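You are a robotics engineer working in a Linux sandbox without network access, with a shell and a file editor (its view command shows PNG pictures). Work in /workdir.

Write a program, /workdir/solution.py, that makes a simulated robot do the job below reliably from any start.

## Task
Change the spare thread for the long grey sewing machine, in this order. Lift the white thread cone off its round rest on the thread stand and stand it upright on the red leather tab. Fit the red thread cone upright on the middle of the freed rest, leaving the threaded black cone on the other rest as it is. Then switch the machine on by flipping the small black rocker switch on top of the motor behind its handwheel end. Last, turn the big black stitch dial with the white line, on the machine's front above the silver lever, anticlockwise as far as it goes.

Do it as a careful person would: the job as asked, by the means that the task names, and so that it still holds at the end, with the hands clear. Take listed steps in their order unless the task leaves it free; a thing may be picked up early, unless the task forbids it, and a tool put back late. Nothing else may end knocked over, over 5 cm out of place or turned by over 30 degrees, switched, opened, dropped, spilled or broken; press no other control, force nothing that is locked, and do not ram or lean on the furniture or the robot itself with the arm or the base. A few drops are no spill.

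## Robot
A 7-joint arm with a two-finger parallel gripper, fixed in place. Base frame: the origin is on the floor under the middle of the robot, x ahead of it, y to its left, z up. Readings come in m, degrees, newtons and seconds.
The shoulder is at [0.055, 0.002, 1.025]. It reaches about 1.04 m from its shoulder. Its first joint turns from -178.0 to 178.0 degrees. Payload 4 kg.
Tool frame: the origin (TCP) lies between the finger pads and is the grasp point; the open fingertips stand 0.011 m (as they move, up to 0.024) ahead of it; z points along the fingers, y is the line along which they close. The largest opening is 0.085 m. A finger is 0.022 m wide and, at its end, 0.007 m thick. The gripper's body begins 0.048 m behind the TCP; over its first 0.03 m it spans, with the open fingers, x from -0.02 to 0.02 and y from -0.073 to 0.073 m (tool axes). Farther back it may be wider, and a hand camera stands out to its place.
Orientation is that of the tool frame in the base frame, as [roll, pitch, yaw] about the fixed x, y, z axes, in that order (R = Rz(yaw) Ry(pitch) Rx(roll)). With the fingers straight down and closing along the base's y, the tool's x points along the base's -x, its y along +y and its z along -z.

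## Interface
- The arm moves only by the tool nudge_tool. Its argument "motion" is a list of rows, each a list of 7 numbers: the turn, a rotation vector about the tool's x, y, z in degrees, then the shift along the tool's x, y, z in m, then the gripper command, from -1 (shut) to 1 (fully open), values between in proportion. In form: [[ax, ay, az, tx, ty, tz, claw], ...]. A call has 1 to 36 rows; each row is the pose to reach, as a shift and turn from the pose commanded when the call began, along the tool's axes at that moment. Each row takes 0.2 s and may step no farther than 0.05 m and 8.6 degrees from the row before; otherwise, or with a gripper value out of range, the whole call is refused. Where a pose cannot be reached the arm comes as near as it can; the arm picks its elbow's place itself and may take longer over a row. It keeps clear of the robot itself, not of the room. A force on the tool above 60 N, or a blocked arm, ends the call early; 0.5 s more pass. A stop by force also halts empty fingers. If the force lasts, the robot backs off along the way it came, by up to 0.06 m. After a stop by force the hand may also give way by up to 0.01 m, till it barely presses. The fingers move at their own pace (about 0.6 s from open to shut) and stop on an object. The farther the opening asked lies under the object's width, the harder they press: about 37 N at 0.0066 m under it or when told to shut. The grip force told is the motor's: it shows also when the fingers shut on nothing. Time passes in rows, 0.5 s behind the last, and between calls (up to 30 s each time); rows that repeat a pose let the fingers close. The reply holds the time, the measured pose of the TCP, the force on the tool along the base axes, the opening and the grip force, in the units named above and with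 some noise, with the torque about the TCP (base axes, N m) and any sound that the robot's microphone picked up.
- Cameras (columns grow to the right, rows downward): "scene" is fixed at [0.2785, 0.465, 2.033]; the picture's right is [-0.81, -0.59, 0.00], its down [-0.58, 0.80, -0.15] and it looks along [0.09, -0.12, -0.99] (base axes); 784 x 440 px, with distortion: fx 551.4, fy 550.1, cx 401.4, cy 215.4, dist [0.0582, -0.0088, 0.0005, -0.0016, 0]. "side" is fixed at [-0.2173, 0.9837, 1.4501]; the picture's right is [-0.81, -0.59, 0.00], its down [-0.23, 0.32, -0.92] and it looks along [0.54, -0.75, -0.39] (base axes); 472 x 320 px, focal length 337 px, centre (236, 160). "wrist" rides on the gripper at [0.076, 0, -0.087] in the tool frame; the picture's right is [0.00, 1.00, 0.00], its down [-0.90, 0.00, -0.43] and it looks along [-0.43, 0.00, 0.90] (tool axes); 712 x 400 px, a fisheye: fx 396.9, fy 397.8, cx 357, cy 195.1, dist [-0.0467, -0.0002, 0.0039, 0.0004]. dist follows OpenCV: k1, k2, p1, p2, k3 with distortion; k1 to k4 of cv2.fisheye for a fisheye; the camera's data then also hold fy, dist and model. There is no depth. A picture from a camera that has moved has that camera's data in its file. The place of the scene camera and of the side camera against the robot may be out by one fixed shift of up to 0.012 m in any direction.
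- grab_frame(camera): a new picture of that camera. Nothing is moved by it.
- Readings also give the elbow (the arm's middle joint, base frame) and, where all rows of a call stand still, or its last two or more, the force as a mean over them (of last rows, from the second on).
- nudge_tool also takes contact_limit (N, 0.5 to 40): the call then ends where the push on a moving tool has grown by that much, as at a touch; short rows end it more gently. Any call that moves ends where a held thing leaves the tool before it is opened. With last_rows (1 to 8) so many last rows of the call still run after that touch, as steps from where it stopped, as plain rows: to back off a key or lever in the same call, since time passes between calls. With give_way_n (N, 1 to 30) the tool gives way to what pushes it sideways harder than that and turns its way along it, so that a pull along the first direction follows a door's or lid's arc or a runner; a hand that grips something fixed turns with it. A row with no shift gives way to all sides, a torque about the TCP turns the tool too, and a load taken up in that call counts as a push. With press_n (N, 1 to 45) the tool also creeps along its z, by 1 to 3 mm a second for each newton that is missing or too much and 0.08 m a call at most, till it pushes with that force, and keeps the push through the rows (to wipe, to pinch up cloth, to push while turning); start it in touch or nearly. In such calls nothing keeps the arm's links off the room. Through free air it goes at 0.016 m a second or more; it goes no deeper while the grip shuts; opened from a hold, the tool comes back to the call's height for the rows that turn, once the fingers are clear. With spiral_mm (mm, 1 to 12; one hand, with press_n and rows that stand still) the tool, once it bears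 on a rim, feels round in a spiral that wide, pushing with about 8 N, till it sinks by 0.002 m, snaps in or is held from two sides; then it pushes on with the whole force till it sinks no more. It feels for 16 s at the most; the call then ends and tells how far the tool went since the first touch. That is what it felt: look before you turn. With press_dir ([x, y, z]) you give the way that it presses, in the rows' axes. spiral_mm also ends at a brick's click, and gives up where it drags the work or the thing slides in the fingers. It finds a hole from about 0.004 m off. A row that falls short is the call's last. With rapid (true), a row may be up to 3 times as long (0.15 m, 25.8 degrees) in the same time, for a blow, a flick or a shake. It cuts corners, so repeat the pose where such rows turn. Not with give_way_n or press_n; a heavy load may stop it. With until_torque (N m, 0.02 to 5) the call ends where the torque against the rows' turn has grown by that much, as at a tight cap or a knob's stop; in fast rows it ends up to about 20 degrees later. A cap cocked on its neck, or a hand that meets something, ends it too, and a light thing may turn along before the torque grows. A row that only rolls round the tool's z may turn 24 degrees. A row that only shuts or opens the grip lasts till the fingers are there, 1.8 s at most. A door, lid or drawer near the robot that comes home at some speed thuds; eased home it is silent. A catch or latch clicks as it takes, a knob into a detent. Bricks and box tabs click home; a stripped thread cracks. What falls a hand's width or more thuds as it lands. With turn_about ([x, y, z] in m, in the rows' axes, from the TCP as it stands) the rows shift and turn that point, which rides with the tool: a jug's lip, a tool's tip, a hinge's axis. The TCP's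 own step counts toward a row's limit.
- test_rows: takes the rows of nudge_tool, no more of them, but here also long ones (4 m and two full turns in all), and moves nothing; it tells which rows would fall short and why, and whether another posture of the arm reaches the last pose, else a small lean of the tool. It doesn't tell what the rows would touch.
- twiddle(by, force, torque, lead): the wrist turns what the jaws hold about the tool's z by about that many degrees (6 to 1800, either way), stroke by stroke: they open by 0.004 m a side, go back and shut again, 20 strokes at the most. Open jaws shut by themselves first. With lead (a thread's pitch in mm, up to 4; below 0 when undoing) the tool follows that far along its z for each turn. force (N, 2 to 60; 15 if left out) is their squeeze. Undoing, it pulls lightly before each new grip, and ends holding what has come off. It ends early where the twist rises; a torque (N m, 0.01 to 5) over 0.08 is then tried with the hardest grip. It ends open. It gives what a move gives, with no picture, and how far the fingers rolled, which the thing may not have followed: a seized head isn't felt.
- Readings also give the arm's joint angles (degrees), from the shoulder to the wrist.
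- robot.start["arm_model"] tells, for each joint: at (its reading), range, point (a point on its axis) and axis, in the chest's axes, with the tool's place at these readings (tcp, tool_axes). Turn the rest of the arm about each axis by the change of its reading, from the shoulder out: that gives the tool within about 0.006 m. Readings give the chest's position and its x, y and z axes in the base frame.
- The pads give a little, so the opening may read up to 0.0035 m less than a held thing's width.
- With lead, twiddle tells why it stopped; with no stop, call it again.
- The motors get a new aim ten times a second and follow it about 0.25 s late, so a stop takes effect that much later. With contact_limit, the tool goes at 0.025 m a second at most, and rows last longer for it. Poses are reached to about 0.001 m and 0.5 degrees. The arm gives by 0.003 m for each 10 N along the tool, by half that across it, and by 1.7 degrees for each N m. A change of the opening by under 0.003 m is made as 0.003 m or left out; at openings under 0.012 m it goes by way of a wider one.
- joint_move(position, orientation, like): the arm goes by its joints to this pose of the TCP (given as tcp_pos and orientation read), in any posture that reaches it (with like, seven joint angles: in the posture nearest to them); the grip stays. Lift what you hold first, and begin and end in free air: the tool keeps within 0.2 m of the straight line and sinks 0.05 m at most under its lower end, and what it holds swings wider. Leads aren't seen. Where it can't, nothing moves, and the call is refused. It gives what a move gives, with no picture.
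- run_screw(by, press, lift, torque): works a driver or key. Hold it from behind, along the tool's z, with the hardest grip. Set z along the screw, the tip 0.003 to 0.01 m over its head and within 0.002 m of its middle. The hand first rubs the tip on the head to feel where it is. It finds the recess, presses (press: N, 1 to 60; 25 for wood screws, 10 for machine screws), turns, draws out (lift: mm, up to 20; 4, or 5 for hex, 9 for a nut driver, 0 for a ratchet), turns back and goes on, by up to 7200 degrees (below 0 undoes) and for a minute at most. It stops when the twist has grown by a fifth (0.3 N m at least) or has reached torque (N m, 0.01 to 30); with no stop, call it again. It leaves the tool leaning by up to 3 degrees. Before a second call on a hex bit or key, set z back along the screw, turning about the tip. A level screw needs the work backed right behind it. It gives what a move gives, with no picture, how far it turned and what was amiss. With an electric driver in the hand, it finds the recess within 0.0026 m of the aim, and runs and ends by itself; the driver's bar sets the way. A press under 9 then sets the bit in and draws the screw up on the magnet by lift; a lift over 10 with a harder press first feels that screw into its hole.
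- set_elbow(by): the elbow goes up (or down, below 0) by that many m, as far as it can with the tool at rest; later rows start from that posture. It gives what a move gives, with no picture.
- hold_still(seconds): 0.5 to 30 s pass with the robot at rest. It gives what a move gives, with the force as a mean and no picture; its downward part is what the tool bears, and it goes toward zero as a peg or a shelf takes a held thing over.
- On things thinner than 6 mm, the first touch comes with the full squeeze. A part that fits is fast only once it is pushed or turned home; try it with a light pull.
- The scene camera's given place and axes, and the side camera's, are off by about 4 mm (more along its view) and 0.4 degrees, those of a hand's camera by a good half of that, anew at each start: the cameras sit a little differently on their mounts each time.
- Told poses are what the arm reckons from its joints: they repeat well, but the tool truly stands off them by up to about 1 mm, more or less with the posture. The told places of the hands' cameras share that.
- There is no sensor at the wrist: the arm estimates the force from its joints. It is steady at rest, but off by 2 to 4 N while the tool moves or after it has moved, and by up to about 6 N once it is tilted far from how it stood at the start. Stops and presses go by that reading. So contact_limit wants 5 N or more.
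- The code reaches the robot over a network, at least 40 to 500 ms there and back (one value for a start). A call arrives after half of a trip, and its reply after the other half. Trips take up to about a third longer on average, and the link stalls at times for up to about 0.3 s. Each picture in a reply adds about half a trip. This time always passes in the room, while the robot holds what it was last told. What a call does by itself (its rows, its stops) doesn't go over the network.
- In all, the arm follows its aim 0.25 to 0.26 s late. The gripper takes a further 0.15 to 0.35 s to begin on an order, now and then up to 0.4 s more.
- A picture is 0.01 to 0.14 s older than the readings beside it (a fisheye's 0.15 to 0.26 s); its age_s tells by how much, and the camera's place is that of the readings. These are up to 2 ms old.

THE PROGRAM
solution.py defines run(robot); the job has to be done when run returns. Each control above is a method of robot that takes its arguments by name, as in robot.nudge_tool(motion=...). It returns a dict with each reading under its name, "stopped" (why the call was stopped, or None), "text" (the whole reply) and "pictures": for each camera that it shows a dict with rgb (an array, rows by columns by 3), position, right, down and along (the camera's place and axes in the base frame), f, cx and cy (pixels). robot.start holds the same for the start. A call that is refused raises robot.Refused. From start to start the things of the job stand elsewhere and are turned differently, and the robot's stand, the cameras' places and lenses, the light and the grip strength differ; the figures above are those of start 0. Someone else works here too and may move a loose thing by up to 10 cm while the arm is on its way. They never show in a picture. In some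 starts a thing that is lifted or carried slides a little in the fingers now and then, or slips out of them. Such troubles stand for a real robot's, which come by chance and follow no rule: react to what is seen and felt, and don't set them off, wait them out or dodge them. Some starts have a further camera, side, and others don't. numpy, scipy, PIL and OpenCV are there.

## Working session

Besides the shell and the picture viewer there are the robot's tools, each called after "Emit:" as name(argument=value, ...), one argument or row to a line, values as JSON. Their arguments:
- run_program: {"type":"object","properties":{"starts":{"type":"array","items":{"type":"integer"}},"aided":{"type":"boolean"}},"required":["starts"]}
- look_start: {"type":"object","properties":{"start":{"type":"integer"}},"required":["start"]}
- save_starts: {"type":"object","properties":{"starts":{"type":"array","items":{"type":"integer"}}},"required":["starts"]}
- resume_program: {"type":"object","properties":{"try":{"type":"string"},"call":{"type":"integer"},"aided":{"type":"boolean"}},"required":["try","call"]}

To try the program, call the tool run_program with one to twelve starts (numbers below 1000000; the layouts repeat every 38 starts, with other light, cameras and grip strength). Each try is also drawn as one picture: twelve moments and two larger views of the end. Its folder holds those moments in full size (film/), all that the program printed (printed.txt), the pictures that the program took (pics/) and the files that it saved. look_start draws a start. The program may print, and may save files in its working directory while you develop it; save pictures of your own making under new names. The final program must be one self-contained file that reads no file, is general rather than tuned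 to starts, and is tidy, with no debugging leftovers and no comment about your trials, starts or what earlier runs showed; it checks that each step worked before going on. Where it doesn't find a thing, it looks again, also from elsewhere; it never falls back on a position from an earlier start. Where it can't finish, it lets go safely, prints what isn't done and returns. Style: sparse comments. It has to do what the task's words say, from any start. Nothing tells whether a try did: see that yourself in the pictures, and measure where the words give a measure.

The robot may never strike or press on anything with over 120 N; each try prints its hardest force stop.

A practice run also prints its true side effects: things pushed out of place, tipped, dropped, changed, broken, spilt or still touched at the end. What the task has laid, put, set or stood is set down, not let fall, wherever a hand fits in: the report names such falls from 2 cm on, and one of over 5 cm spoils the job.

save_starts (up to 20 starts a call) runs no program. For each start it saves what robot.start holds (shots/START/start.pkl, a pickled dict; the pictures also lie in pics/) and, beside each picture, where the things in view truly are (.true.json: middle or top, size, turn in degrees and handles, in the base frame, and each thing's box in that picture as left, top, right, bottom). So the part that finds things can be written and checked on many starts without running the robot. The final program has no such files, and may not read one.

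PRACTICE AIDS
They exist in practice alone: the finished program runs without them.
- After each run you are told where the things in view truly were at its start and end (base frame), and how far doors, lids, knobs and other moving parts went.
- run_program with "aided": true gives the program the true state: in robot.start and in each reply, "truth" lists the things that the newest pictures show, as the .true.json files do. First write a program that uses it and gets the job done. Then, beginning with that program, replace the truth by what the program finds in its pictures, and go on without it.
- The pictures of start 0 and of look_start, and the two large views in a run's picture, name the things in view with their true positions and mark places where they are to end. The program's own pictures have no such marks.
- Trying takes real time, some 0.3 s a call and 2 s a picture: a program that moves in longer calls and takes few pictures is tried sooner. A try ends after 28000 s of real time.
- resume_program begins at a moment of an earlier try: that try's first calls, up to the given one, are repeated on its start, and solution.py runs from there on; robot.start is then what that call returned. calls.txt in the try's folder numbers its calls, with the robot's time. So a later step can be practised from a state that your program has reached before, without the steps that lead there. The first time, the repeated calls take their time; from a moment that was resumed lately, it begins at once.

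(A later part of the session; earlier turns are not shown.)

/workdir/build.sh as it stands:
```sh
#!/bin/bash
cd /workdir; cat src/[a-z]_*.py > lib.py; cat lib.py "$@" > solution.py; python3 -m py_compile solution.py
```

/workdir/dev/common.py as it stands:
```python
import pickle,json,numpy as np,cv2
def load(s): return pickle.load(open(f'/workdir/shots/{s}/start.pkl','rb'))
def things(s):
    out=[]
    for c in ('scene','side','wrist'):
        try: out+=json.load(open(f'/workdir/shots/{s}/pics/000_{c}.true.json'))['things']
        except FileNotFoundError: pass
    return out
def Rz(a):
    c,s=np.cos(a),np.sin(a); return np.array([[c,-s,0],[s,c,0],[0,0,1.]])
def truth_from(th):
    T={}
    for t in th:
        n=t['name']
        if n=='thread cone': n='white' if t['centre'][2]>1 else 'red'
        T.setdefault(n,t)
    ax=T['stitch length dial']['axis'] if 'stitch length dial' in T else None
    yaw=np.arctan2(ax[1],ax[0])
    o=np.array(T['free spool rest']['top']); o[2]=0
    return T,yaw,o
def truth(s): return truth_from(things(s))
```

```bash
cd /workdir && cat src/a_geom.py src/c_room.py src/d_arm.py; cat dev/log.py dev/brief.sh dev/rb.sh
```

```text
"""Swap the spare thread cone, switch the sewing machine on and turn its stitch dial to the stop.

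Places are given in the bench frame: the origin is on the floor under the spare cone's rest,
x runs from the machine's front to its back, y from the handwheel to the needle, z up.
"""
from copy import copy
from dataclasses import dataclass
from itertools import chain

import cv2
import numpy as np
from scipy import ndimage
from scipy.sparse import csr_matrix
from scipy.sparse.csgraph import dijkstra
from scipy.spatial.distance import cdist
from scipy.spatial.transform import Rotation

X, Y, Z = np.eye(3)


class Failed(Exception):
    """A step could not be done."""


class Dropped(Exception):
    """The held cone has left the fingers."""


def vec(*v):
    return np.array(v, float)


def unit(v):
    return v / np.linalg.norm(v, axis=-1, keepdims=True)


def turn(axis, degrees):
    return Rotation.from_rotvec(np.multiply.outer(np.radians(degrees), axis)).as_matrix()


def level(degrees):
    a = np.radians(degrees)
    return np.stack([np.cos(a), np.sin(a), np.zeros_like(a)], -1)


def angle(a, b):
    return np.degrees(np.arccos(np.clip(np.sum(unit(a) * unit(b), -1), -1, 1)))


def pose(p, R=np.eye(3)):
    T = np.eye(4)
    T[:3, :3], T[:3, 3] = R, p
    return T


def shifted(T, d):
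    return pose(T[:3, 3] + d, T[:3, :3])


def apply(T, P):
    return np.asarray(P) @ T[:3, :3].T + T[:3, 3]


def apply_each(poses, P):
    return P @ poses[:, :3, :3].transpose(0, 2, 1) + poses[:, None, :3, 3]


def inverse(T):
    return pose(-T[:3, :3].T @ T[:3, 3], T[:3, :3].T)


def aim(heading, pitch, roll=0):
    """Tool axes pointing along a heading and pitched down; the hand camera is on top at roll 0."""
    return turn(Z, heading) @ turn(Y, 90 + pitch) @ turn(Z, 180 + roll)


def between(A, B, step, degrees):
    """Evenly spaced poses from A (left out) to B."""
    d = B[:3, 3] - A[:3, 3]
    w = Rotation.from_matrix(A[:3, :3].T @ B[:3, :3]).as_rotvec()
    n = int(max(1, np.ceil(np.linalg.norm(d) / step), np.ceil(np.degrees(np.linalg.norm(w)) / degrees)))
    return [pose(A[:3, 3] + d * k / n, A[:3, :3] @ Rotation.from_rotvec(w * k / n).as_matrix())
            for k in range(1, n + 1)]


TABLE, REST_TOP = 0.82, 1.053
CONE_HEIGHT = 0.135
# Boxes as (low corner, high corner), drums as (axis, middle, radius, half length), rods as (end, end, radius).
TABLE_BOX = ((-0.573, -0.421, 0.0), (0.5, 1.6, TABLE))
REST_DRUM = (2, (0.0, 0.0, 1.042), 0.07, 0.011)
BENCH_BOXES = [
    ((-0.305, -0.135, TABLE), (-0.168, 0.1, 1.012)),
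    ((-0.305, -0.13, TABLE), (-0.205, 0.1, 1.04)),
    ((-0.305, -0.15, TABLE), (-0.175, -0.13, 0.905)),
    ((-0.17, -0.07, 0.92), (-0.1, 0.1, 1.005)),
    ((-0.295, 0.09, TABLE), (-0.17, 0.9, 1.062)),
    ((-0.355, -0.022, TABLE), (-0.305, 0.038, 0.876)),
    ((-0.5, -0.04, TABLE), (0.05, 0.45, 0.84)),
]
BENCH_DRUMS = [
    (1, (-0.252, -0.191, 0.984), 0.052, 0.015),
    (1, (-0.252, -0.155, 0.984), 0.036, 0.025),
    (2, (-0.332, -0.104, 0.855), 0.027, 0.035),
    (2, (-0.218, 0.068, 1.06), 0.03, 0.028),
    (2, (0.066, -0.176, 1.042), 0.07, 0.011),
    (2, (0.066, -0.176, 1.12), 0.033, 0.07),
    (2, (0.032, -0.088, 0.84), 0.128, 0.027),
    (2, (0.156, -0.24, 1.09), 0.02, 0.28),
]
BENCH_RODS = [
    ((0.156, -0.24, 1.34), (0.085, 0.032, 1.34), 0.012),
    ((0.066, -0.176, 1.17), (0.085, 0.032, 1.335), 0.004),
    ((0.085, 0.032, 1.335), (-0.22, 0.75, 1.05), 0.004),
    ((0.156, -0.24, 1.025), (0.0, 0.0, 1.025), 0.01),
    ((-0.305, -0.019, 0.885), (-0.34, 0.005, 0.872), 0.005),
]
STAND_BOXES = [((-0.11, -0.14, 0.0), (0.16, 0.22, 0.745))]
STAND_DRUMS = [(2, (-0.05, 0.17, 1.1), 0.03, 0.4), (2, (-0.045, 0.17, 1.55), 0.105, 0.068)]
# Spheres along the upright arm: link, sideways offset, height over the shoulder, radius.
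ARM_BALLS = np.array([
    (0, 0, -0.23, 0.05), (0, 0, -0.16, 0.05), (0, 0, -0.09, 0.05), (0, 0, 0, 0.075),
    (1, -0.025, 0.08, 0.05), (1, -0.012, 0.14, 0.05), (1, -0.012, 0.2, 0.05),
    (2, -0.012, 0.26, 0.05), (2, -0.02, 0.31, 0.05), (2, -0.03, 0.36, 0.05), (2, -0.035, 0.42, 0.052),
    (3, 0.025, 0.42, 0.052), (3, 0.02, 0.48, 0.048), (3, 0.005, 0.54, 0.046), (3, 0, 0.6, 0.044),
    (4, -0.005, 0.66, 0.044), (4, -0.028, 0.735, 0.044),
    (5, 0.028, 0.735, 0.044), (5, 0.012, 0.79, 0.042), (5, 0, 0.835, 0.042)])
CONE_BALLS = np.array([(0, 0, 0.035, 0.031), (0, 0, 0.065, 0.029), (0, 0, 0.095, 0.026), (0, 0, 0.12, 0.019)]
                      + [(*(0.025 * level(a))[:2], 0.008, 0.008) for a in range(0, 360, 30)])
JOINT_WEIGHT = vec(1.5, 1.5, 1, 1, 0.7, 0.7, 0.5)
MARGIN = 0.025


def apart(a, b):
    return cdist(a * JOINT_WEIGHT, b * JOINT_WEIGHT)


def fingertip(gap):
    """How far the fingertips stand ahead of the TCP at an opening."""
    return 0.024 - 0.013 * (gap / 0.085) ** 2.5


def hand_balls(gap):
    tip, y = fingertip(gap), gap / 2
    balls = [(0, 0, -0.075, 0.028), (0, 0, -0.115, 0.042), (0, 0, -0.165, 0.042), (-0.04, 0, -0.1, 0.024),
             (0.082, 0, -0.1, 0.026), (0.052, 0, -0.112, 0.018), (0.055, 0, -0.148, 0.024)]
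    for s in (1, -1):
        balls += [(0.055, 0.03 * s, -0.148, 0.024), (0, s * (0.022 + 0.35 * gap), -0.068, 0.024),
                  (0, s * (y + 0.013), tip - 0.052, 0.02), (0, s * (y + 0.006), tip - 0.028, 0.013)]
        balls += [(x, s * (y + 0.0035), tip - 0.006, 0.006) for x in (-0.006, 0.006)]
    return np.array(balls)


def distance(P, boxes=(), drums=(), rods=()):
    """Signed distance from points to the nearest of the shapes."""
    x, y, z = np.moveaxis(P, -1, 0)
    best = np.full(x.shape, np.inf)

    def outside(*d):
        return np.sqrt(sum(np.maximum(v, 0) ** 2 for v in d)) + np.minimum(np.maximum.reduce(d), 0)

    for low, high in boxes:
        best = np.minimum(best, outside(*(np.maximum(a - v, v - b) for v, a, b in zip((x, y, z), low, high))))
    for axis, middle, r, half in drums:
        d = [x - middle[0], y - middle[1], z - middle[2]]
        along = d.pop(axis)
        best = np.minimum(best, outside(np.hypot(*d) - r, np.abs(along) - half))
    for a, b, r in rods:
        d, along = P - a, np.subtract(b, a)
        t = np.clip(d @ along / (along @ along), 0, 1)
        best = np.minimum(best, np.linalg.norm(d - t[..., None] * along, axis=-1) - r)
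    return best


class Room:
    """Clearance of the arm from the bench, the loose cones and the robot itself."""

    def __init__(self, kin):
        self.kin, self.bench, self.doubt, self.cones = kin, None, 0.0, {}
        self.link = ARM_BALLS[:, 0].astype(int)
        self.centres = kin.shoulder + ARM_BALLS[:, 1:2] * Y + ARM_BALLS[:, 2:3] * Z
        self.rng = np.random.default_rng(0)

    def free(self, P, skip=None, supports=True):
        """Distance of bench-frame points from the bench and the cones."""
        rods = [(apply(T, 0.015 * Z), apply(T, 0.11 * Z), 0.033) for name, T in self.cones.items() if name != skip]
        return distance(P, BENCH_BOXES + [TABLE_BOX] * supports, BENCH_DRUMS + [REST_DRUM] * supports,
                        BENCH_RODS + rods)

    def clearance(self, q, gap, held=None, skip=None):
        """Least gap for each posture. The links get a wider berth than the hand."""
        L = self.kin.links(q)
        hand = hand_balls(gap)
        if held is not None:
            hand = np.vstack([hand, np.column_stack([apply(held, CONE_BALLS[:, :3]), CONE_BALLS[:, 3]])])
        carriers = L[:, self.link]
        arm = np.einsum("nkij,kj->nki", carriers[..., :3, :3], self.centres) + carriers[..., :3, 3]
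        P = np.concatenate([arm, apply_each(L[:, 7], hand[:, :3])], 1)
        r = np.concatenate([ARM_BALLS[:, 3] + 0.008, hand[:, 3]])
        gaps = [(distance(P[:, 4:], STAND_BOXES, STAND_DRUMS) - r[4:]).min(1)]
        for near, far in ((slice(0, 7), slice(15, None)), (slice(7, 12), slice(19, None))):
            d = np.linalg.norm(P[:, near, None] - P[:, None, far], axis=-1)
            gaps.append((d - r[near, None] - r[far]).min((1, 2)))
        if self.bench is not None:
            gaps.append((self.free(apply(inverse(self.bench), P[:, 4:]), skip) - r[4:]).min(1) - self.doubt)
        return np.min(gaps, 0)

    def hides(self, eye, points, skip=None):
        """Whether the bench or a cone stands between an eye and points."""
        rays = eye - points
        along = 0.035 + np.linspace(0, 1, 30)[:, None, None] * (np.linalg.norm(rays, axis=1, keepdims=True) - 0.035)
        return self.free(points + along * unit(rays), skip).min(0) < -0.002

    def lean(self, q, held):
        return np.zeros(len(q)) if held is None else angle((self.kin.links(q)[:, 7] @ held)[:, :3, 2], Z)

    def scatter(self, start, goals, n, spread, held):
        """Random postures about the straight ways to the goals, with a held cone kept upright."""
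        t = np.clip(self.rng.uniform(-0.2, 1.2, (n, 1)), 0, 1)
        q = start + t * (goals[self.rng.integers(len(goals), size=n)] - start)
        q += self.rng.normal(size=(n, 7)) * self.rng.uniform(0.03, spread, (n, 1))
        T = self.kin.links(q)[:, 7]
        T[:, 2, 3] += self.rng.uniform(0, 0.15, n)
        if held is not None:
            axis = (T @ held)[:, :3, 2]
            T[:, :3, :3] = Rotation.from_rotvec(
                unit(np.cross(axis, Z) + 1e-9) * np.radians(angle(axis, Z))[:, None]).as_matrix() @ T[:, :3, :3]
        q = self.kin.follow(q, T, 5)[0]
        return q[(self.kin.slack(q) > 3) & (self.lean(q, held) < 10)]

    def route(self, start, goals, costs, gap, held=None, upright=True):
        """The cost of a short clear joint path to one of the goals, the path, and that goal's number."""
        keep = held if upright else None
        nodes = np.vstack([start, goals])
        need = np.minimum(MARGIN, self.clearance(nodes, gap, held) - 0.002)
        most_lean = max(22, self.lean(nodes, keep).max() + 12)
        checked = {}

        def clear(a, b):
            if (a, b) not in checked:
                n = 3 + int(np.abs(nodes[b] - nodes[a]) @ JOINT_WEIGHT / 0.05)
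                q, rise = np.linspace(nodes[a], nodes[b], n), 0.0007 * np.arange(n)
                wanted = np.minimum(MARGIN, np.minimum(need[a] + rise, need[b] + rise[::-1]))
                checked[a, b] = checked[b, a] = bool(
                    self.lean(q, keep).max() < most_lean and (self.clearance(q, gap, held) >= wanted).all())
            return checked[a, b]

        best = np.inf, None, None
        direct = (apart(goals, [start])[:, 0] + costs).min()
        for count, spread in ((400, 0.35), (700, 0.6), (1200, 1.1)):
            q = self.scatter(start, goals, count, spread, keep)
            nodes = np.vstack([nodes, q[self.clearance(q, gap, held) > MARGIN + 0.008]])
            need = np.concatenate([need, np.full(len(nodes) - len(need), MARGIN)])
            length = apart(nodes, nodes)
            near = np.zeros(length.shape, bool)
            np.put_along_axis(near, np.argsort(length, 1)[:, 1:25], True, 1)
            near[0, 1:len(goals) + 1] = True
            graph = csr_matrix((near | near.T) * (length + 0.15 * length ** 2 + 0.05))
            for _ in range(count // 2):
                far, before = dijkstra(graph, indices=0, return_predecessors=True)
                total = far[1:len(goals) + 1] + costs
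                if not np.isfinite(total.min()):
                    break
                goal = int(total.argmin())
                path = [1 + goal]
                while path[0]:
                    path.insert(0, before[path[0]])
                blocked = [(a, b) for a, b in zip(path, path[1:]) if not clear(a, b)]
                for a, b in blocked:
                    graph[a, b] = graph[b, a] = np.inf
                if not blocked:
                    short = [0]
                    while short[-1] != path[-1]:
                        short.append(next(b for b in path[::-1] if clear(short[-1], b)))
                    cost = length[short[:-1], short[1:]].sum() + costs[goal]
                    if cost < best[0]:
                        best = cost, nodes[short], goal
                    break
            if best[0] < direct + 1.2:
                break
        return best


OPEN = 0.085
TAPER = 0.2  # how much narrower a cone gets for each unit of its height


@dataclass
class Options:
    """Ways of the tool; each option is a way's number, its first and last posture, and a cost."""
    ways: np.ndarray
    way: np.ndarray
    first: np.ndarray
    last: np.ndarray
    cost: np.ndarray

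    def cheapest(self, extra, count=15):
        total = self.cost + extra
        return [k for k in np.argsort(total)[:count] if total[k] < total.min() + 2]


class Arm:
    """Moves the robot; poses are in the bench frame."""

    def __init__(self, robot):
        self.robot = robot
        self.kin = Kinematics(robot.start["arm_model"], robot.start["chest position"])
        self.room = Room(self.kin)
        self.claw, self.held = 1.0, None
        self.read(robot.start)
        self.aimed = self.measured

    def read(self, reply):
        self.reply = reply
        self.measured = pose(reply["tcp_pos"], Rotation.from_euler("xyz", reply["orientation"], True).as_matrix())
        self.q = np.radians(reply["joint angles"])
        self.gap = reply["finger_gap"]
        if reply.get("stopped"):
            self.aimed = self.measured
        if self.held is not None:
            self.feel_hold()

    def hold(self, cone):
        self.held, self.width = inverse(self.tool) @ cone, self.gap

    def feel_hold(self):
        """A cone that slides down lets the fingers close by its taper."""
        if self.gap < 0.02 or self.reply["grasp_force"] < 5 or "left the tool" in (self.reply["stopped"] or ""):
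            cone, self.held = self.tool @ self.held, None
            raise Dropped(cone)
        self.held = self.held @ pose(Z * (self.gap - self.width) / TAPER)
        self.width = self.gap

    @property
    def bench(self):
        return np.eye(4) if self.room.bench is None else self.room.bench

    @property
    def tool(self):
        return inverse(self.bench) @ self.measured

    @property
    def target(self):
        return inverse(self.bench) @ self.aimed

    @property
    def force(self):
        return self.bench[:3, :3].T @ self.reply["wrist_force"]

    def rows(self, poses, **options):
        """One row for each pose; tells why the arm stopped early, if it did."""
        for k in range(0, len(poses), 36):
            batch = poses[k:k + 36]
            steps = [inverse(self.target) @ T for T in batch]
            motion = [[*Rotation.from_matrix(D[:3, :3]).as_rotvec(degrees=True).tolist(), *D[:3, 3].tolist(),
                       self.claw] for D in steps]
            reply = self.robot.nudge_tool(motion=motion, **options)
            self.aimed = self.bench @ batch[-1]
            self.read(reply)
            if reply["stopped"] or "out of reach" in reply["text"]:
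                self.aimed = self.measured
                return reply["stopped"] or "out of reach"
        return None

    def line(self, *goals, step=0.02, **options):
        poses = [self.target]
        for goal in goals:
            poses += between(poses[-1], goal, step, 5)
        return self.rows(poses[1:], **options)

    def slide(self, shift, skip=None):
        """Goes along a line as far as it is clear."""
        poses = np.array([shifted(self.target, t * shift) for t in np.linspace(0, 1, 11)])
        q, reached = self.kin.follow(np.tile(self.q, (len(poses), 1)), self.bench @ poses, 8)
        clear = self.room.clearance(q, self.gap, None, skip)
        good = reached & (self.kin.slack(q) > 1) & (clear > min(0.01, clear[0] - 0.002))
        self.line(poses[np.cumprod(good[1:]).sum()])

    def fingers(self, gap):
        self.held, self.claw = None, float(np.clip(2 * gap / OPEN - 1, -1, 1))
        self.rows([self.target] * 3)
        if self.gap < gap - 0.004:
            self.rows([self.target] * 5)

    def rate(self, ways, gap, skip=None, least=0.002, costs=0):
        """The postures from which each way (a list of poses) can be followed."""
        ways = np.array(ways)
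        way, first = self.kin.postures(self.bench @ ways[:, 0])
        q, clear, slack = first, np.full(len(first), 1.0), np.full(len(first), 90.0)
        for k in range(ways.shape[1]):
            q, reached = self.kin.follow(q, self.bench @ ways[way, k], 4)
            slack = np.minimum(slack, self.kin.slack(q))
            clear = np.minimum(clear, self.room.clearance(q, gap, None, skip))
            keep = reached & (slack > 4) & (clear > least)
            way, first, q, clear, slack = (a[keep] for a in (way, first, q, clear, slack))
        cost = 6 * np.exp(-clear / 0.015) + 5 * np.exp(-slack / 8) + np.broadcast_to(costs, len(ways))[way]
        return Options(ways, way, first, q, cost)

    def reach(self, options, upright=True):
        """Go to the first pose of the cheapest option; gives its way's number."""
        barred = np.zeros(len(options.way))
        for _ in range(6):
            order = options.cheapest(barred + apart(options.first, [self.q])[:, 0])
            if not order:
                break
            _, path, k = self.room.route(self.q, options.first[order], options.cost[order], self.gap, self.held, upright)
            if path is None:
                barred[order] = np.inf
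            elif self.travel(path):
                return options.way[order[k]]
            else:
                barred[order[k]] += 1
        raise Failed("there is no clear way for the arm")

    def travel(self, path):
        """Follow a joint path; False if it has to be planned anew from where the arm is."""
        gap = self.gap
        for a, b in zip(path, path[1:]):
            pieces = int(np.ceil(np.abs(b - a).max() / np.radians(60)))
            for q in np.linspace(a, b, pieces + 1)[1:]:
                T = self.kin.links(q[None])[0, 7]
                if abs(self.gap - gap) > 0.008 * TAPER:
                    return False
                try:
                    reply = self.robot.joint_move(
                        position=T[:3, 3].tolist(), like=np.degrees(q).tolist(),
                        orientation=Rotation.from_matrix(T[:3, :3]).as_euler("xyz", True).tolist())
                except self.robot.Refused:
                    return False
                self.read(reply)
                self.aimed = self.measured
                if reply["stopped"]:
                    raise Failed(f"the arm was stopped on its way ({reply['stopped']})")
                if np.abs(self.q - q).max() > np.radians(20):
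                    return False
        return True


import pickle, time as _time
np.set_printoptions(precision=4, suppress=True, linewidth=200)
_S = {"n": 0}
import builtins
def print(*a):
    with open("log.txt", "a") as f: builtins.print(*a, file=f)
    if a and str(a[0]).startswith(("Stopped", "All steps")): builtins.print(*a)
def _mm(v): return str(np.round(np.asarray(v) * 1000, 1).tolist()).replace(" ", "")
def _f(v):
    if v is None: return "None"
    if isinstance(v, tuple): return "(" + ", ".join(_f(x) for x in v) + ")"
    if isinstance(v, np.ndarray) and v.shape == (4, 4): return _mm(v[:3, 3]) + ("" if v[2, 2] > .9 else " LYING" + str(v[:3, 2].round(2))) + f"@{np.degrees(np.arctan2(v[1,0],v[0,0])):.1f}"
    if isinstance(v, np.ndarray) and v.shape == (3,): return _mm(v)
    if isinstance(v, (float, np.floating)): return f"{v:.2f}"
    return str(v)[:60]
def _t(): return f"{_S['arm'].reply['time']:6.1f}" if 'arm' in _S else '   0.0'
def _wrap(owner, name, args=lambda *a, **k: "", before=False):
    get = owner.get if isinstance(owner, dict) else lambda n: getattr(owner, n)
    f = get(name)
    def g(*a, **k):
        if before: print(_t(), ">", name, args(*a, **k))
        c = _time.process_time()
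        try: r = f(*a, **k)
        except Exception as e:
            print(_t(), "!!", name, type(e).__name__, _f(e.args[0]) if e.args else ""); raise
        if not before: print(_t(), " ", name, args(*a, **k), "=", _f(r), f"[{_time.process_time()-c:.1f}s]")
        return r
    owner.__setitem__(name, g) if isinstance(owner, dict) else setattr(owner, name, g)
_G = globals()
_fit = fit
def fit(*a, **k):
    r = _fit(*a, **k); _S["share"] = max(_S.get("share", 0), r[1]); return r
_wrap(_G, "find_cone", lambda v, n, g: f"{getattr(v,'tag','')} {n}{' lying' * (len(g) > 0 and not standing(g[0]))} share {_S.pop('share', 0):.2f}")
for _n in ("find_tab", "find_rest", "find_rocker", "read_rocker", "find_dial", "read_dial", "fit_bench"): _wrap(_G, _n, lambda v, *a: getattr(v, "tag", "") + f" share {_S.pop('share', 0):.2f}")
for _n in ("switch_on", "turn_dial", "check_cones"): _wrap(_G, _n, before=True)
for _n in ("pick", "put", "put_back", "recover"): _wrap(Porter, _n, lambda s, *a: _f(a[0]) if a and not callable(a[0]) else "", True)
_wrap(Porter, "lower", lambda s, spot, sh: f"spot {_mm(spot)} foot {_f(s.arm.tool @ s.arm.held)} F {s.arm.force.round(1)}")
_wrap(Survey, "seated", lambda s, n: n); _wrap(Survey, "search", lambda s, n: n, True)
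_wrap(Arm, "travel", lambda s, p: f"len {np.diag(apart(p[:-1], p[1:])).sum():.1f} legs {len(p)-1} to {_mm(s.tool[:3,3])} z {s.tool[:3,2].round(2)}")
_read = Arm.read
def _r(s, reply):
    _S["arm"] = s
    extra = [l for l in reply.get("text", "").split("\n") if l.startswith("heard") or "out of reach" in l]
    if reply.get("stopped") or extra: print(f"{reply['time']:6.1f}", "  *", (reply.get("stopped") or "")[:200], extra, "F", reply["wrist_force"], "M", reply["wrist_torque"], "z", reply["tcp_pos"][2])
    if s.held is not None and abs(reply["finger_gap"] - s.gap) > .0003: print(f"{reply['time']:6.1f}", "  * gap", s.gap, "->", reply["finger_gap"])
    _read(s, reply)
Arm.read = _r
_wrap(Arm, "hold", lambda s, c: f"gap {s.gap} force {s.reply['grasp_force']} in tool {_mm(s.held[:3,3])}")
_grab = Eyes.grab
def _g(s, camera):
    o = s.arm.robot.grab_frame(camera=camera); _S["n"] += 1; _S["last"] = o; _S["cam"] = camera
    return o["pictures"][camera]
Eyes.grab = _g
def _keep(view, arm):
    view.tag = f"{_S['cam']}{_S['n']:02d}"; o = _S["last"]
    if not _S.get("dry"): pickle.dump(dict(pic=o["pictures"][_S["cam"]], camera=view.camera, blind=np.packbits(view.blind), bench=arm.bench, tool=arm.tool, held=arm.held, gap=arm.gap, cones=dict(arm.room.cones), truth=o.get("truth")), open(view.tag + ".pkl", "wb"))
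    return view
_wrist, _glance = Eyes.wrist, Survey.glance
Eyes.wrist = lambda s: _keep(_wrist(s), s.arm)
Survey.glance = lambda s: (_keep(v, s.arm) for v in _glance(s))
_begin = Survey.begin
def _b(s):
    _begin(s); B = s.room.bench; print(_t(), "bench", _f(B), "tab in base", _f(B @ s.tab), "red in base", _f(B @ s.room.cones["red"]))
Survey.begin = _b
#!/bin/bash
# brief.sh run_dir
grep -v "find_tab\|fit_bench\|find_rest\|find_cone\|find_dial\|find_rocker" runs/$1/log.txt | sed 's/the force on the tool changed by as much as was asked.*\[\]/touch/; s/the torque grew.*\[\]/torque/; s/ = True \[.*//; s/ \[[0-9.]*s\]//' | cut -c1-${2:-150}
#!/bin/bash
sed -n "/${2:-TOPPLED}/,\$p" runs/$1/log.txt | grep -v "find_tab\|find_rest\|travel\|put_back\|= None \[\|stopped in row.*changed" | sed 's/ \[[0-9.]*s\]//' | cut -c1-140 | head -${3:-40}
```

```bash
cd /workdir && ./build.sh dev/log.py && wc -l solution.py
```

```text
1556 solution.py
```

Emit:
run_program(
  starts=[1,3,11,16,18,19],
  aided=true,
)

```text
start 1: the program ran to its end; ended at 262 s after 116 calls; force stops 0; side effects: none; picture: runs/015_start1/film.png
truly, at the start (base frame, m): thread cone middle [0.614, 0.566, 1.12], turned 90.0 degrees; leather tab middle [0.212, 0.309, 0.821], turned -130.0 degrees; thread cone middle [0.23, 0.186, 0.887], turned -136.0 degrees; free spool rest top [0.614, 0.566, 1.053], turned 90.0 degrees; machine power switch middle [0.443, 0.507, 1.015], turned to -12.0 degrees (shut -12.0, open 12.0); stitch length dial middle [0.298, 0.575, 0.925], turned to 60.0 degrees (shut 0.0, open 120.0); handwheel middle [0.362, 0.388, 0.984], turned to 0.0 degrees (shut 0.0, open 360.0); winder tension knob middle [0.396, 0.634, 1.077], turned to 90.0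 degrees (shut 0.0, open 180.0); oil reservoir lid middle [0.283, 0.465, 0.886], turned to -0.0 degrees (shut 0.0, open 110.0)
truly, at the end (base frame, m): thread cone middle [0.213, 0.306, 0.89], turned 44.0 degrees; leather tab middle [0.212, 0.31, 0.821], turned -130.0 degrees; thread cone middle [0.613, 0.564, 1.12], turned 133.0 degrees; free spool rest top [0.614, 0.566, 1.053], turned 90.0 degrees; machine power switch middle [0.443, 0.507, 1.015], turned to 12.0 degrees (shut -12.0, open 12.0); stitch length dial middle [0.298, 0.575, 0.925], turned to 0.0 degrees (shut 0.0, open 120.0); handwheel middle [0.362, 0.388, 0.984], turned to 0.0 degrees (shut 0.0, open 360.0); oil reservoir lid middle [0.283, 0.465, 0.886], turned to -0.0 degrees (shut 0.0, open 110.0); threaded cone middle [0.68, 0.39, 1.121], turned 90.0 degrees; winder tension knob middle [0.396, 0.634, 1.077], turned to 90.0 degrees (shut 0.0, open 180.0); reverse lever middle [0.278, 0.575, 0.871], turned to -0.0 degrees (shut 0.0, open 22.0); sewing thread middle [0.69, 0.503, 1.248]
truly, parts that move: machine power switch turns from -12 (shut) to 12 (open) degrees: -12 at the start, -12 to 12 on the way, 12 at the end; stitch length dial turns from 0 (shut) to 120 (open) degrees: 60 at the start, 0 to 60 on the way, 0 at the end; handwheel turns from 0 (shut) to 360 (open) degrees: 0 at the start, 0 to 0 on the way, 0 at the end; winder tension knob turns from 0 (shut) to 180 (open) degrees: 90 at the start, 90 to 90 on the way, 90 at the end; oil reservoir lid turns from 0 (shut) to 110 (open) degrees: -0 at the start, -0 to -0 on the way, -0 at the end; bobbin winder latch turns from 0 (shut) to 46 (open) degrees: 0 at the start, 0 to 0 on the way, 0 at the end; reverse lever turns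 from 0 (shut) to 22 (open) degrees: -0 at the start, -0 to -0 on the way, -0 at the end
All steps are done.

start 3: the program ran to its end; ended at 227 s after 118 calls; force stops 0; side effects: none; picture: runs/015_start3/film.png
truly, at the start (base frame, m): thread cone middle [0.614, 0.516, 1.12], turned 90.0 degrees; leather tab middle [0.147, 0.243, 0.821], turned 19.0 degrees; thread cone middle [0.414, 0.23, 0.887], turned -119.0 degrees; free spool rest top [0.614, 0.516, 1.053], turned 90.0 degrees; machine power switch middle [0.443, 0.457, 1.015], turned to -12.0 degrees (shut -12.0, open 12.0); stitch length dial middle [0.298, 0.525, 0.925], turned to 60.0 degrees (shut 0.0, open 120.0); handwheel middle [0.362, 0.338, 0.984], turned to 0.0 degrees (shut 0.0, open 360.0)
truly, at the end (base frame, m): thread cone middle [0.147, 0.242, 0.89], turned 179.0 degrees; leather tab middle [0.147, 0.243, 0.821], turned 19.0 degrees; thread cone middle [0.615, 0.515, 1.12], turned 162.0 degrees; free spool rest top [0.614, 0.516, 1.053], turned 90.0 degrees; machine power switch middle [0.443, 0.457, 1.015], turned to 12.0 degrees (shut -12.0, open 12.0); stitch length dial middle [0.298, 0.525, 0.925], turned to 0.4 degrees (shut 0.0, open 120.0); handwheel middle [0.362, 0.338, 0.984], turned to 0.0 degrees (shut 0.0, open 360.0); threaded cone middle [0.68, 0.34, 1.121], turned 90.0 degrees; oil reservoir lid middle [0.283, 0.415, 0.886], turned to -0.0 degrees (shut 0.0, open 110.0); winder tension knob middle [0.396, 0.584, 1.077], turned to 90.0 degrees (shut 0.0, open 180.0); sewing thread middle [0.69, 0.453, 1.248]
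truly, parts that move: machine power switch turns from -12 (shut) to 12 (open) degrees: -12 at the start, -12 to 12 on the way, 12 at the end; stitch length dial turns from 0 (shut) to 120 (open) degrees: 60 at the start, 0.4 to 60 on the way, 0.4 at the end; handwheel turns from 0 (shut) to 360 (open) degrees: 0 at the start, 0 to 0 on the way, 0 at the end; oil reservoir lid turns from 0 (shut) to 110 (open) degrees: -0 at the start, -0 to -0 on the way, -0 at the end; winder tension knob turns from 0 (shut) to 180 (open) degrees: 90 at the start, 90 to 90 on the way, 90 at the end; bobbin winder latch turns from 0 (shut) to 46 (open) degrees: 0 at the start, 0 to 0 on the way, 0 at the end; reverse lever turns from 0 (shut) to 22 (open) degrees: -0 at the start, -0 to -0 on the way, -0 at the end
All steps are done.

start 11: the program ran to its end; ended at 272 s after 129 calls; force stops 0; side effects: none; picture: runs/015_start11/film.png
truly, at the start (base frame, m): thread cone middle [0.614, 0.516, 1.12], turned 90.0 degrees; leather tab middle [0.098, 0.363, 0.821], turned 173.0 degrees; thread cone middle [0.399, 0.247, 0.887], turned 80.0 degrees; free spool rest top [0.614, 0.516, 1.053], turned 90.0 degrees; machine power switch middle [0.443, 0.457, 1.015], turned to -12.0 degrees (shut -12.0, open 12.0); stitch length dial middle [0.298, 0.525, 0.925], turned to 60.0 degrees (shut 0.0, open 120.0); handwheel middle [0.362, 0.338, 0.984], turned to 0.0 degrees (shut 0.0, open 360.0); winder tension knob middle [0.396, 0.584, 1.077], turned to 90.0 degrees (shut 0.0, open 180.0); oil reservoir lid middle [0.283, 0.415, 0.886], turned to -0.0 degrees (shut 0.0, open 110.0)
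truly, at the end (base frame, m): thread cone middle [0.099, 0.364, 0.89], turned 163.0 degrees; leather tab middle [0.098, 0.363, 0.821], turned 172.0 degrees; thread cone middle [0.614, 0.511, 1.12], turned 7.0 degrees; free spool rest top [0.614, 0.516, 1.053], turned 90.0 degrees; machine power switch middle [0.443, 0.457, 1.015], turned to 12.0 degrees (shut -12.0, open 12.0); stitch length dial middle [0.298, 0.525, 0.925], turned to 0.6 degrees (shut 0.0, open 120.0); handwheel middle [0.362, 0.338, 0.984], turned to 0.0 degrees (shut 0.0, open 360.0); threaded cone middle [0.68, 0.34, 1.121], turned 90.0 degrees; oil reservoir lid middle [0.283, 0.415, 0.886], turned to -0.0 degrees (shut 0.0, open 110.0); winder tension knob middle [0.396, 0.584, 1.077], turned to 90.0 degrees (shut 0.0, open 180.0); sewing thread middle [0.69, 0.453, 1.248]
truly, parts that move: machine power switch turns from -12 (shut) to 12 (open) degrees: -12 at the start, -12 to 12 on the way, 12 at the end; stitch length dial turns from 0 (shut) to 120 (open) degrees: 60 at the start, 0.6 to 60 on the way, 0.6 at the end; handwheel turns from 0 (shut) to 360 (open) degrees: 0 at the start, 0 to 0 on the way, 0 at the end; winder tension knob turns from 0 (shut) to 180 (open) degrees: 90 at the start, 90 to 90 on the way, 90 at the end; oil reservoir lid turns from 0 (shut) to 110 (open) degrees: -0 at the start, -0 to -0 on the way, -0 at the end; bobbin winder latch turns from 0 (shut) to 46 (open) degrees: 0 at the start, 0 to 0 on the way, 0 at the end; reverse lever turns from 0 (shut) to 22 (open) degrees: -0 at the start, -0 to -0 on the way, -0 at the end
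All steps are done.

start 16: the program ran to its end; ended at 223 s after 116 calls; force stops 0; side effects: none; picture: runs/015_start16/film.png
truly, at the start (base frame, m): thread cone middle [0.614, 0.516, 1.12], turned 90.0 degrees; leather tab middle [0.3, 0.148, 0.821], turned -38.0 degrees; thread cone middle [0.241, 0.334, 0.887], turned -40.0 degrees; free spool rest top [0.614, 0.516, 1.053], turned 90.0 degrees; machine power switch middle [0.443, 0.457, 1.015], turned to -12.0 degrees (shut -12.0, open 12.0); stitch length dial middle [0.298, 0.525, 0.925], turned to 60.0 degrees (shut 0.0, open 120.0); handwheel middle [0.362, 0.338, 0.984], turned to 0.0 degrees (shut 0.0, open 360.0)
truly, at the end (base frame, m): thread cone middle [0.3, 0.15, 0.89], turned 164.0 degrees; leather tab middle [0.3, 0.148, 0.821], turned -37.0 degrees; thread cone middle [0.614, 0.516, 1.12], turned -40.0 degrees; free spool rest top [0.614, 0.516, 1.053], turned 90.0 degrees; machine power switch middle [0.443, 0.457, 1.015], turned to 12.0 degrees (shut -12.0, open 12.0); stitch length dial middle [0.298, 0.525, 0.925], turned to 0.0 degrees (shut 0.0, open 120.0); handwheel middle [0.362, 0.338, 0.984], turned to 0.0 degrees (shut 0.0, open 360.0); threaded cone middle [0.68, 0.34, 1.121], turned 90.0 degrees; oil reservoir lid middle [0.283, 0.415, 0.886], turned to -0.0 degrees (shut 0.0, open 110.0); winder tension knob middle [0.396, 0.584, 1.077], turned to 90.0 degrees (shut 0.0, open 180.0); sewing thread middle [0.69, 0.453, 1.248]
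truly, parts that move: machine power switch turns from -12 (shut) to 12 (open) degrees: -12 at the start, -12 to 12 on the way, 12 at the end; stitch length dial turns from 0 (shut) to 120 (open) degrees: 60 at the start, 0 to 60 on the way, 0 at the end; handwheel turns from 0 (shut) to 360 (open) degrees: 0 at the start, 0 to 0 on the way, 0 at the end; oil reservoir lid turns from 0 (shut) to 110 (open) degrees: -0 at the start, -0 to -0 on the way, -0 at the end; winder tension knob turns from 0 (shut) to 180 (open) degrees: 90 at the start, 90 to 90 on the way, 90 at the end; reverse lever turns from 0 (shut) to 22 (open) degrees: -0 at the start, -0 to -0 on the way, -0 at the end; bobbin winder latch turns from 0 (shut) to 46 (open) degrees: 0 at the start, 0 to 0 on the way, 0 at the end
All steps are done.

start 18: the program ran to its end; ended at 230 s after 126 calls; force stops 0; side effects: none; picture: runs/015_start18/film.png
truly, at the start (base frame, m): thread cone middle [0.799, 0.001, 1.12], turned 45.0 degrees; leather tab middle [0.336, 0.138, 0.821], turned -7.0 degrees; thread cone middle [0.464, -0.016, 0.887], turned 104.0 degrees; free spool rest top [0.799, 0.001, 1.053], turned 45.0 degrees; machine power switch middle [0.636, 0.081, 1.015], turned to -12.0 degrees (shut -12.0, open 12.0); stitch length dial middle [0.582, 0.231, 0.925], turned to 60.0 degrees (shut 0.0, open 120.0); handwheel middle [0.495, 0.054, 0.984], turned to 0.0 degrees (shut 0.0, open 360.0)
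truly, at the end (base frame, m): thread cone middle [0.338, 0.138, 0.89], turned 15.0 degrees; leather tab middle [0.336, 0.138, 0.821], turned -7.0 degrees; thread cone middle [0.801, 0.0, 1.12], turned 43.0 degrees; free spool rest top [0.799, 0.001, 1.053], turned 45.0 degrees; machine power switch middle [0.637, 0.08, 1.015], turned to 12.0 degrees (shut -12.0, open 12.0); stitch length dial middle [0.582, 0.231, 0.925], turned to 0.0 degrees (shut 0.0, open 120.0); handwheel middle [0.495, 0.054, 0.984], turned to 0.0 degrees (shut 0.0, open 360.0); threaded cone middle [0.721, -0.17, 1.121], turned 45.0 degrees; oil reservoir lid middle [0.493, 0.164, 0.886], turned to -0.0 degrees (shut 0.0, open 110.0); winder tension knob middle [0.693, 0.204, 1.077], turned to 90.0 degrees (shut 0.0, open 180.0); sewing thread middle [0.808, -0.097, 1.248]; reverse lever middle [0.568, 0.245, 0.871], turned to -0.0 degrees (shut 0.0, open 22.0)
truly, parts that move: machine power switch turns from -12 (shut) to 12 (open) degrees: -12 at the start, -12 to 12 on the way, 12 at the end; stitch length dial turns from 0 (shut) to 120 (open) degrees: 60 at the start, 0 to 60 on the way, 0 at the end; handwheel turns from 0 (shut) to 360 (open) degrees: 0 at the start, 0 to 0 on the way, 0 at the end; winder tension knob turns from 0 (shut) to 180 (open) degrees: 90 at the start, 90 to 90 on the way, 90 at the end; oil reservoir lid turns from 0 (shut) to 110 (open) degrees: -0 at the start, -0 to -0 on the way, -0 at the end; bobbin winder latch turns from 0 (shut) to 46 (open) degrees: 0 at the start, 0 to 0 on the way, 0 at the end; reverse lever turns from 0 (shut) to 22 (open) degrees: -0 at the start, -0 to -0 on the way, -0 at the end
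All steps are done.

start 19: the program ran to its end; ended at 253 s after 127 calls; force stops 0; side effects: none; picture: runs/015_start19/film.png
truly, at the start (base frame, m): thread cone middle [0.664, 0.516, 1.12], turned 90.0 degrees; leather tab middle [0.395, 0.28, 0.821], turned -61.0 degrees; thread cone middle [0.489, 0.177, 0.887], turned 98.0 degrees; free spool rest top [0.664, 0.516, 1.053], turned 90.0 degrees; machine power switch middle [0.492, 0.457, 1.015], turned to -12.0 degrees (shut -12.0, open 12.0); stitch length dial middle [0.348, 0.525, 0.925], turned to 60.0 degrees (shut 0.0, open 120.0); handwheel middle [0.412, 0.338, 0.984], turned to 0.0 degrees (shut 0.0, open 360.0)
truly, at the end (base frame, m): thread cone middle [0.388, 0.277, 0.89], turned 59.0 degrees; leather tab middle [0.395, 0.28, 0.821], turned -61.0 degrees; thread cone middle [0.664, 0.516, 1.12], turned 53.0 degrees; free spool rest top [0.664, 0.516, 1.053], turned 90.0 degrees; machine power switch middle [0.493, 0.457, 1.015], turned to 12.0 degrees (shut -12.0, open 12.0); stitch length dial middle [0.348, 0.525, 0.925], turned to 0.0 degrees (shut 0.0, open 120.0); handwheel middle [0.412, 0.338, 0.984], turned to 0.0 degrees (shut 0.0, open 360.0); threaded cone middle [0.73, 0.34, 1.121], turned 90.0 degrees; oil reservoir lid middle [0.333, 0.415, 0.886], turned to -0.0 degrees (shut 0.0, open 110.0)
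truly, parts that move: machine power switch turns from -12 (shut) to 12 (open) degrees: -12 at the start, -12 to 12 on the way, 12 at the end; stitch length dial turns from 0 (shut) to 120 (open) degrees: 60 at the start, 0 to 60.2 on the way, 0 at the end; handwheel turns from 0 (shut) to 360 (open) degrees: 0 at the start, 0 to 0 on the way, 0 at the end; oil reservoir lid turns from 0 (shut) to 110 (open) degrees: -0 at the start, -0 to -0 on the way, -0 at the end; winder tension knob turns from 0 (shut) to 180 (open) degrees: 90 at the start, 90 to 90 on the way, 90 at the end; bobbin winder latch turns from 0 (shut) to 46 (open) degrees: 0 at the start, 0 to 0 on the way, 0 at the end; reverse lever turns from 0 (shut) to 22 (open) degrees: -0 at the start, -0 to -0 on the way, -0 at the end
All steps are done.
```

```bash
cd /workdir && ls runs | tail -8 && dev/brief.sh 015_start11 130 && ls runs/015_start11 && cat dev/viz.py
```

```text
014_start15
014_start9
015_start1
015_start11
015_start16
015_start18
015_start19
015_start3
   6.5   travel len 1.5 legs 1 to [-226.2,-328.0,1159.1] z [-0.15  0.56 -0.81]
  12.4   travel len 0.9 legs 1 to [-29.0,-107.1,1235.4] z [ 0.21  0.8  -0.56]
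  13.8 bench [615.1,513.9,0.0]@-0.3 tab in base [100.1,363.1,823.0]@81.6 red in base [397.3,245.8,820.0]@-0.3
  13.8 > pick white
  29.3   travel len 2.7 legs 3 to [-43.8,-74.9,1153.1] z [ 0.43  0.75 -0.5 ]
  39.5   hold gap 0.0473 force 31.9 in tool [-43.3,0.0,25.1] = None
  43.2   * gap 0.0473 -> 0.044
  43.2 > put 
  49.3   travel len 1.6 legs 2 to [-513.9,-153.4,989.1] z [-0.61  0.61 -0.5 ]
  63.1   * stopped in row 13: touch F [0.8, -1.5, -1.0] M [0.38, -0.06, -0.05] z 0.8909
  64.7   * stopped in row 3: touch F [1.5, -1.6, -1.2] M [0.37, -0.01, 0.04] z 0.8909
  64.7   lower spot [-514.3,-153.2,823.0] foot [-514.5,-153.2,824.4]@74.8 F [ 1.5 -1.6 -1.2]
  72.3   seated white
  72.3 > pick red
  84.5   travel len 1.5 legs 4 to [-171.4,-345.9,919.7] z [-0.43  0.75 -0.5 ]
  95.0   hold gap 0.0543 force 33.5 in tool [-43.4,-0.3,25.1] = None
  98.8   * stopped in row 13: the held thing left the tool; the commanded pose is now the measured one ['heard: thud'] F [1.7, -0.
  98.8   * gap 0.0543 -> 0.0436
  98.8 !! pick Dropped [-214.7,-267.6,920.4]@-0.1
  98.8 > recover [-214.7,-267.6,920.4]@-0.1
 105.1 > search red
 106.6 > pick red
 113.5   travel len 0.3 legs 1 to [-169.6,-343.4,919.7] z [-0.43  0.75 -0.5 ]
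 123.8   hold gap 0.0548 force 34.0 in tool [-43.2,-0.0,25.6] = None
 127.3 > put 
 133.4   * gap 0.0548 -> 0.0537
 135.9   travel len 1.9 legs 3 to [-0.5,-0.6,1203.0] z [ 0.43  0.75 -0.5 ]
 147.4   * stopped in row 16: touch F [-0.4, -0.8, -0.2] M [0.3, -0.19, -0.02] z 1.1055
 149.4   * stopped in row 5: touch F [0.0, -0.3, -0.1] M [0.32, -0.17, -0.09] z 1.1053
 149.4   lower spot [0.0,0.0,1053.0] foot [-0.2,-0.2,1049.6]@-59.9 F [ 0.  -0.3 -0.1]
 157.1   seated red
 157.1 > switch_on 
 162.1   travel len 0.9 legs 1 to [-170.9,-89.6,1072.3] z [ 0.    0.44 -0.9 ]
 163.6   read_rocker wrist16 share 0.00 = False
 173.6   travel len 1.4 legs 1 to [-167.1,-57.9,1103.5] z [ 0.34  0.   -0.94]
 180.6   *  ['heard: click'] F [-0.2, 0.4, 1.6] M [-0.12, 0.06, -0.03] z 1.0422
 188.7   travel len 0.6 legs 1 to [-158.7,-70.8,1077.9] z [-0.17  0.17 -0.97]
 190.1   read_rocker wrist17 share 0.00
 190.1 > turn_dial 
 197.4   travel len 1.6 legs 3 to [-385.6,9.7,984.9] z [ 0.65  0.   -0.76]
 198.8   read_dial wrist18 share 0.00 = 0.10
 207.3   travel len 1.1 legs 1 to [-399.7,-3.7,943.2] z [ 0.96  0.15 -0.21]
 219.4   * stopped in row 13: torque F [1.8, -0.1, -2.1] M [-0.08, 0.02, 0.51] z 0.9283
 227.3   travel len 0.8 legs 1 to [-385.3,9.0,985.2] z [ 0.65  0.   -0.76]
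 228.7   read_dial wrist19 share 0.00 = 59.97
 228.7 > check_cones 
 240.7   travel len 2.1 legs 3 to [-31.2,-89.1,1249.9] z [ 0.43  0.45 -0.78]
 242.1   seated red
 257.2   travel len 2.9 legs 2 to [-514.5,-210.9,1033.4] z [ 0.01  0.08 -1.  ]
 258.6   seated white
 269.6   travel len 2.0 legs 1 to [-249.8,-330.7,1158.7] z [-0.    0.58 -0.81]
All steps are done.
calls.txt
film
film.png
log.txt
pics
printed.txt
scene07.pkl
scene12.pkl
solution.py
wrist02.pkl
wrist03.pkl
wrist04.pkl
wrist05.pkl
wrist06.pkl
wrist08.pkl
wrist09.pkl
wrist10.pkl
wrist11.pkl
wrist13.pkl
wrist14.pkl
wrist15.pkl
wrist16.pkl
wrist17.pkl
wrist18.pkl
wrist19.pkl
wrist20.pkl
wrist21.pkl
wrist22.pkl
import cv2,numpy as np,sys
sys.path.insert(0,'/workdir'); sys.path.insert(0,'/workdir/dev')
import common
from lib import *
np.set_printoptions(precision=1,suppress=True,linewidth=170)
def crop(pic,view,items,k=3,pad=25,size=None,gamma=.7,box=None,label=''):
    """items: (points in the view's frame, colour)"""
    uvs=[(view.project(P),c) for P,c in items]; a=np.vstack([u for u,_ in uvs]); h,w=pic['rgb'].shape[:2]
    if box is None:
        lo=np.clip(a.min(0)-pad,0,[w-10,h-10]); hi=np.clip(a.max(0)+pad,10,[w,h]); box=(*lo.astype(int),*hi.astype(int))
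    x0,y0,x1,y1=box
    if size: k=min(size[0]/(x1-x0),size[1]/(y1-y0))
    im=(255*(pic['rgb'][y0:y1,x0:x1,::-1]/255.)**gamma).astype(np.uint8); im=cv2.resize(im,None,fx=k,fy=k,interpolation=cv2.INTER_CUBIC)
    for u,c in uvs:
        for p in (u-[x0,y0]+.5)*k-.5:
            if np.abs(p).max()<5000: cv2.circle(im,tuple(np.round(p*16).astype(int)),18,c,-1,cv2.LINE_AA,4)
    if size:
        o=np.zeros((size[1],size[0],3),np.uint8); im=im[:size[1],:size[0]]; o[:im.shape[0],:im.shape[1]]=im; im=o
    if label: cv2.putText(im,str(label),(3,14),0,.5,(0,255,255),1,cv2.LINE_AA)
    return im
def sheet(ims,nc,path='/workdir/v/a.png'):
    ims=list(ims)
    while len(ims)%nc: ims.append(ims[0]*0)
    cv2.imwrite(path,np.vstack([np.hstack(ims[i:i+nc]) for i in range(0,len(ims),nc)]))
R_,G_,B_,Y_,M_=(0,0,255),(0,255,0),(255,120,0),(0,255,255),(255,0,255)
import pickle,glob
def shot(path):
    d=pickle.load(open(path,'rb')); d['view']=View(d['pic'],d['camera']); d['view'].blind=d['blind']; return d
def shots(name,run='008'): return [(p.split('start')[1].split('/')[0],shot(p)) for p in sorted(glob.glob(f'/workdir/runs/{run}_start*/{name}.pkl'))]
def true_red(d): return apply(inverse(d['bench']),d['T']['red']['centre'])*vec(1,1,0)+TABLE*Z
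def true_tab(d):
    t=d['T']['leather tab']; return inverse(d['bench'])@pose([*t['centre'][:2],TABLE+.003],turn(Z,t['yaw']+90))
def rec(run,tag):
    d=pickle.load(open(f'/workdir/runs/{run}/{tag}.pkl','rb')); v=View(d['pic'],d['camera']); h,w=v.blind.shape
    v.blind=np.unpackbits(d['blind'])[:h*w].reshape(h,w)>0; d['view']=v; return d
def truth(d,name):
    return [dict(t,p=apply(inverse(d['bench']),t.get('pivot',t.get('centre',t.get('top'))))) for t in d['truth'] or [] if name in t['name']]
def tags(run,pattern):
    import re
    return [m.group(1) for l in open(f'/workdir/runs/{run}/log.txt') if re.search(pattern,l) for m in [re.search(r'((wrist|scene)\d+)',l)] if m]
```

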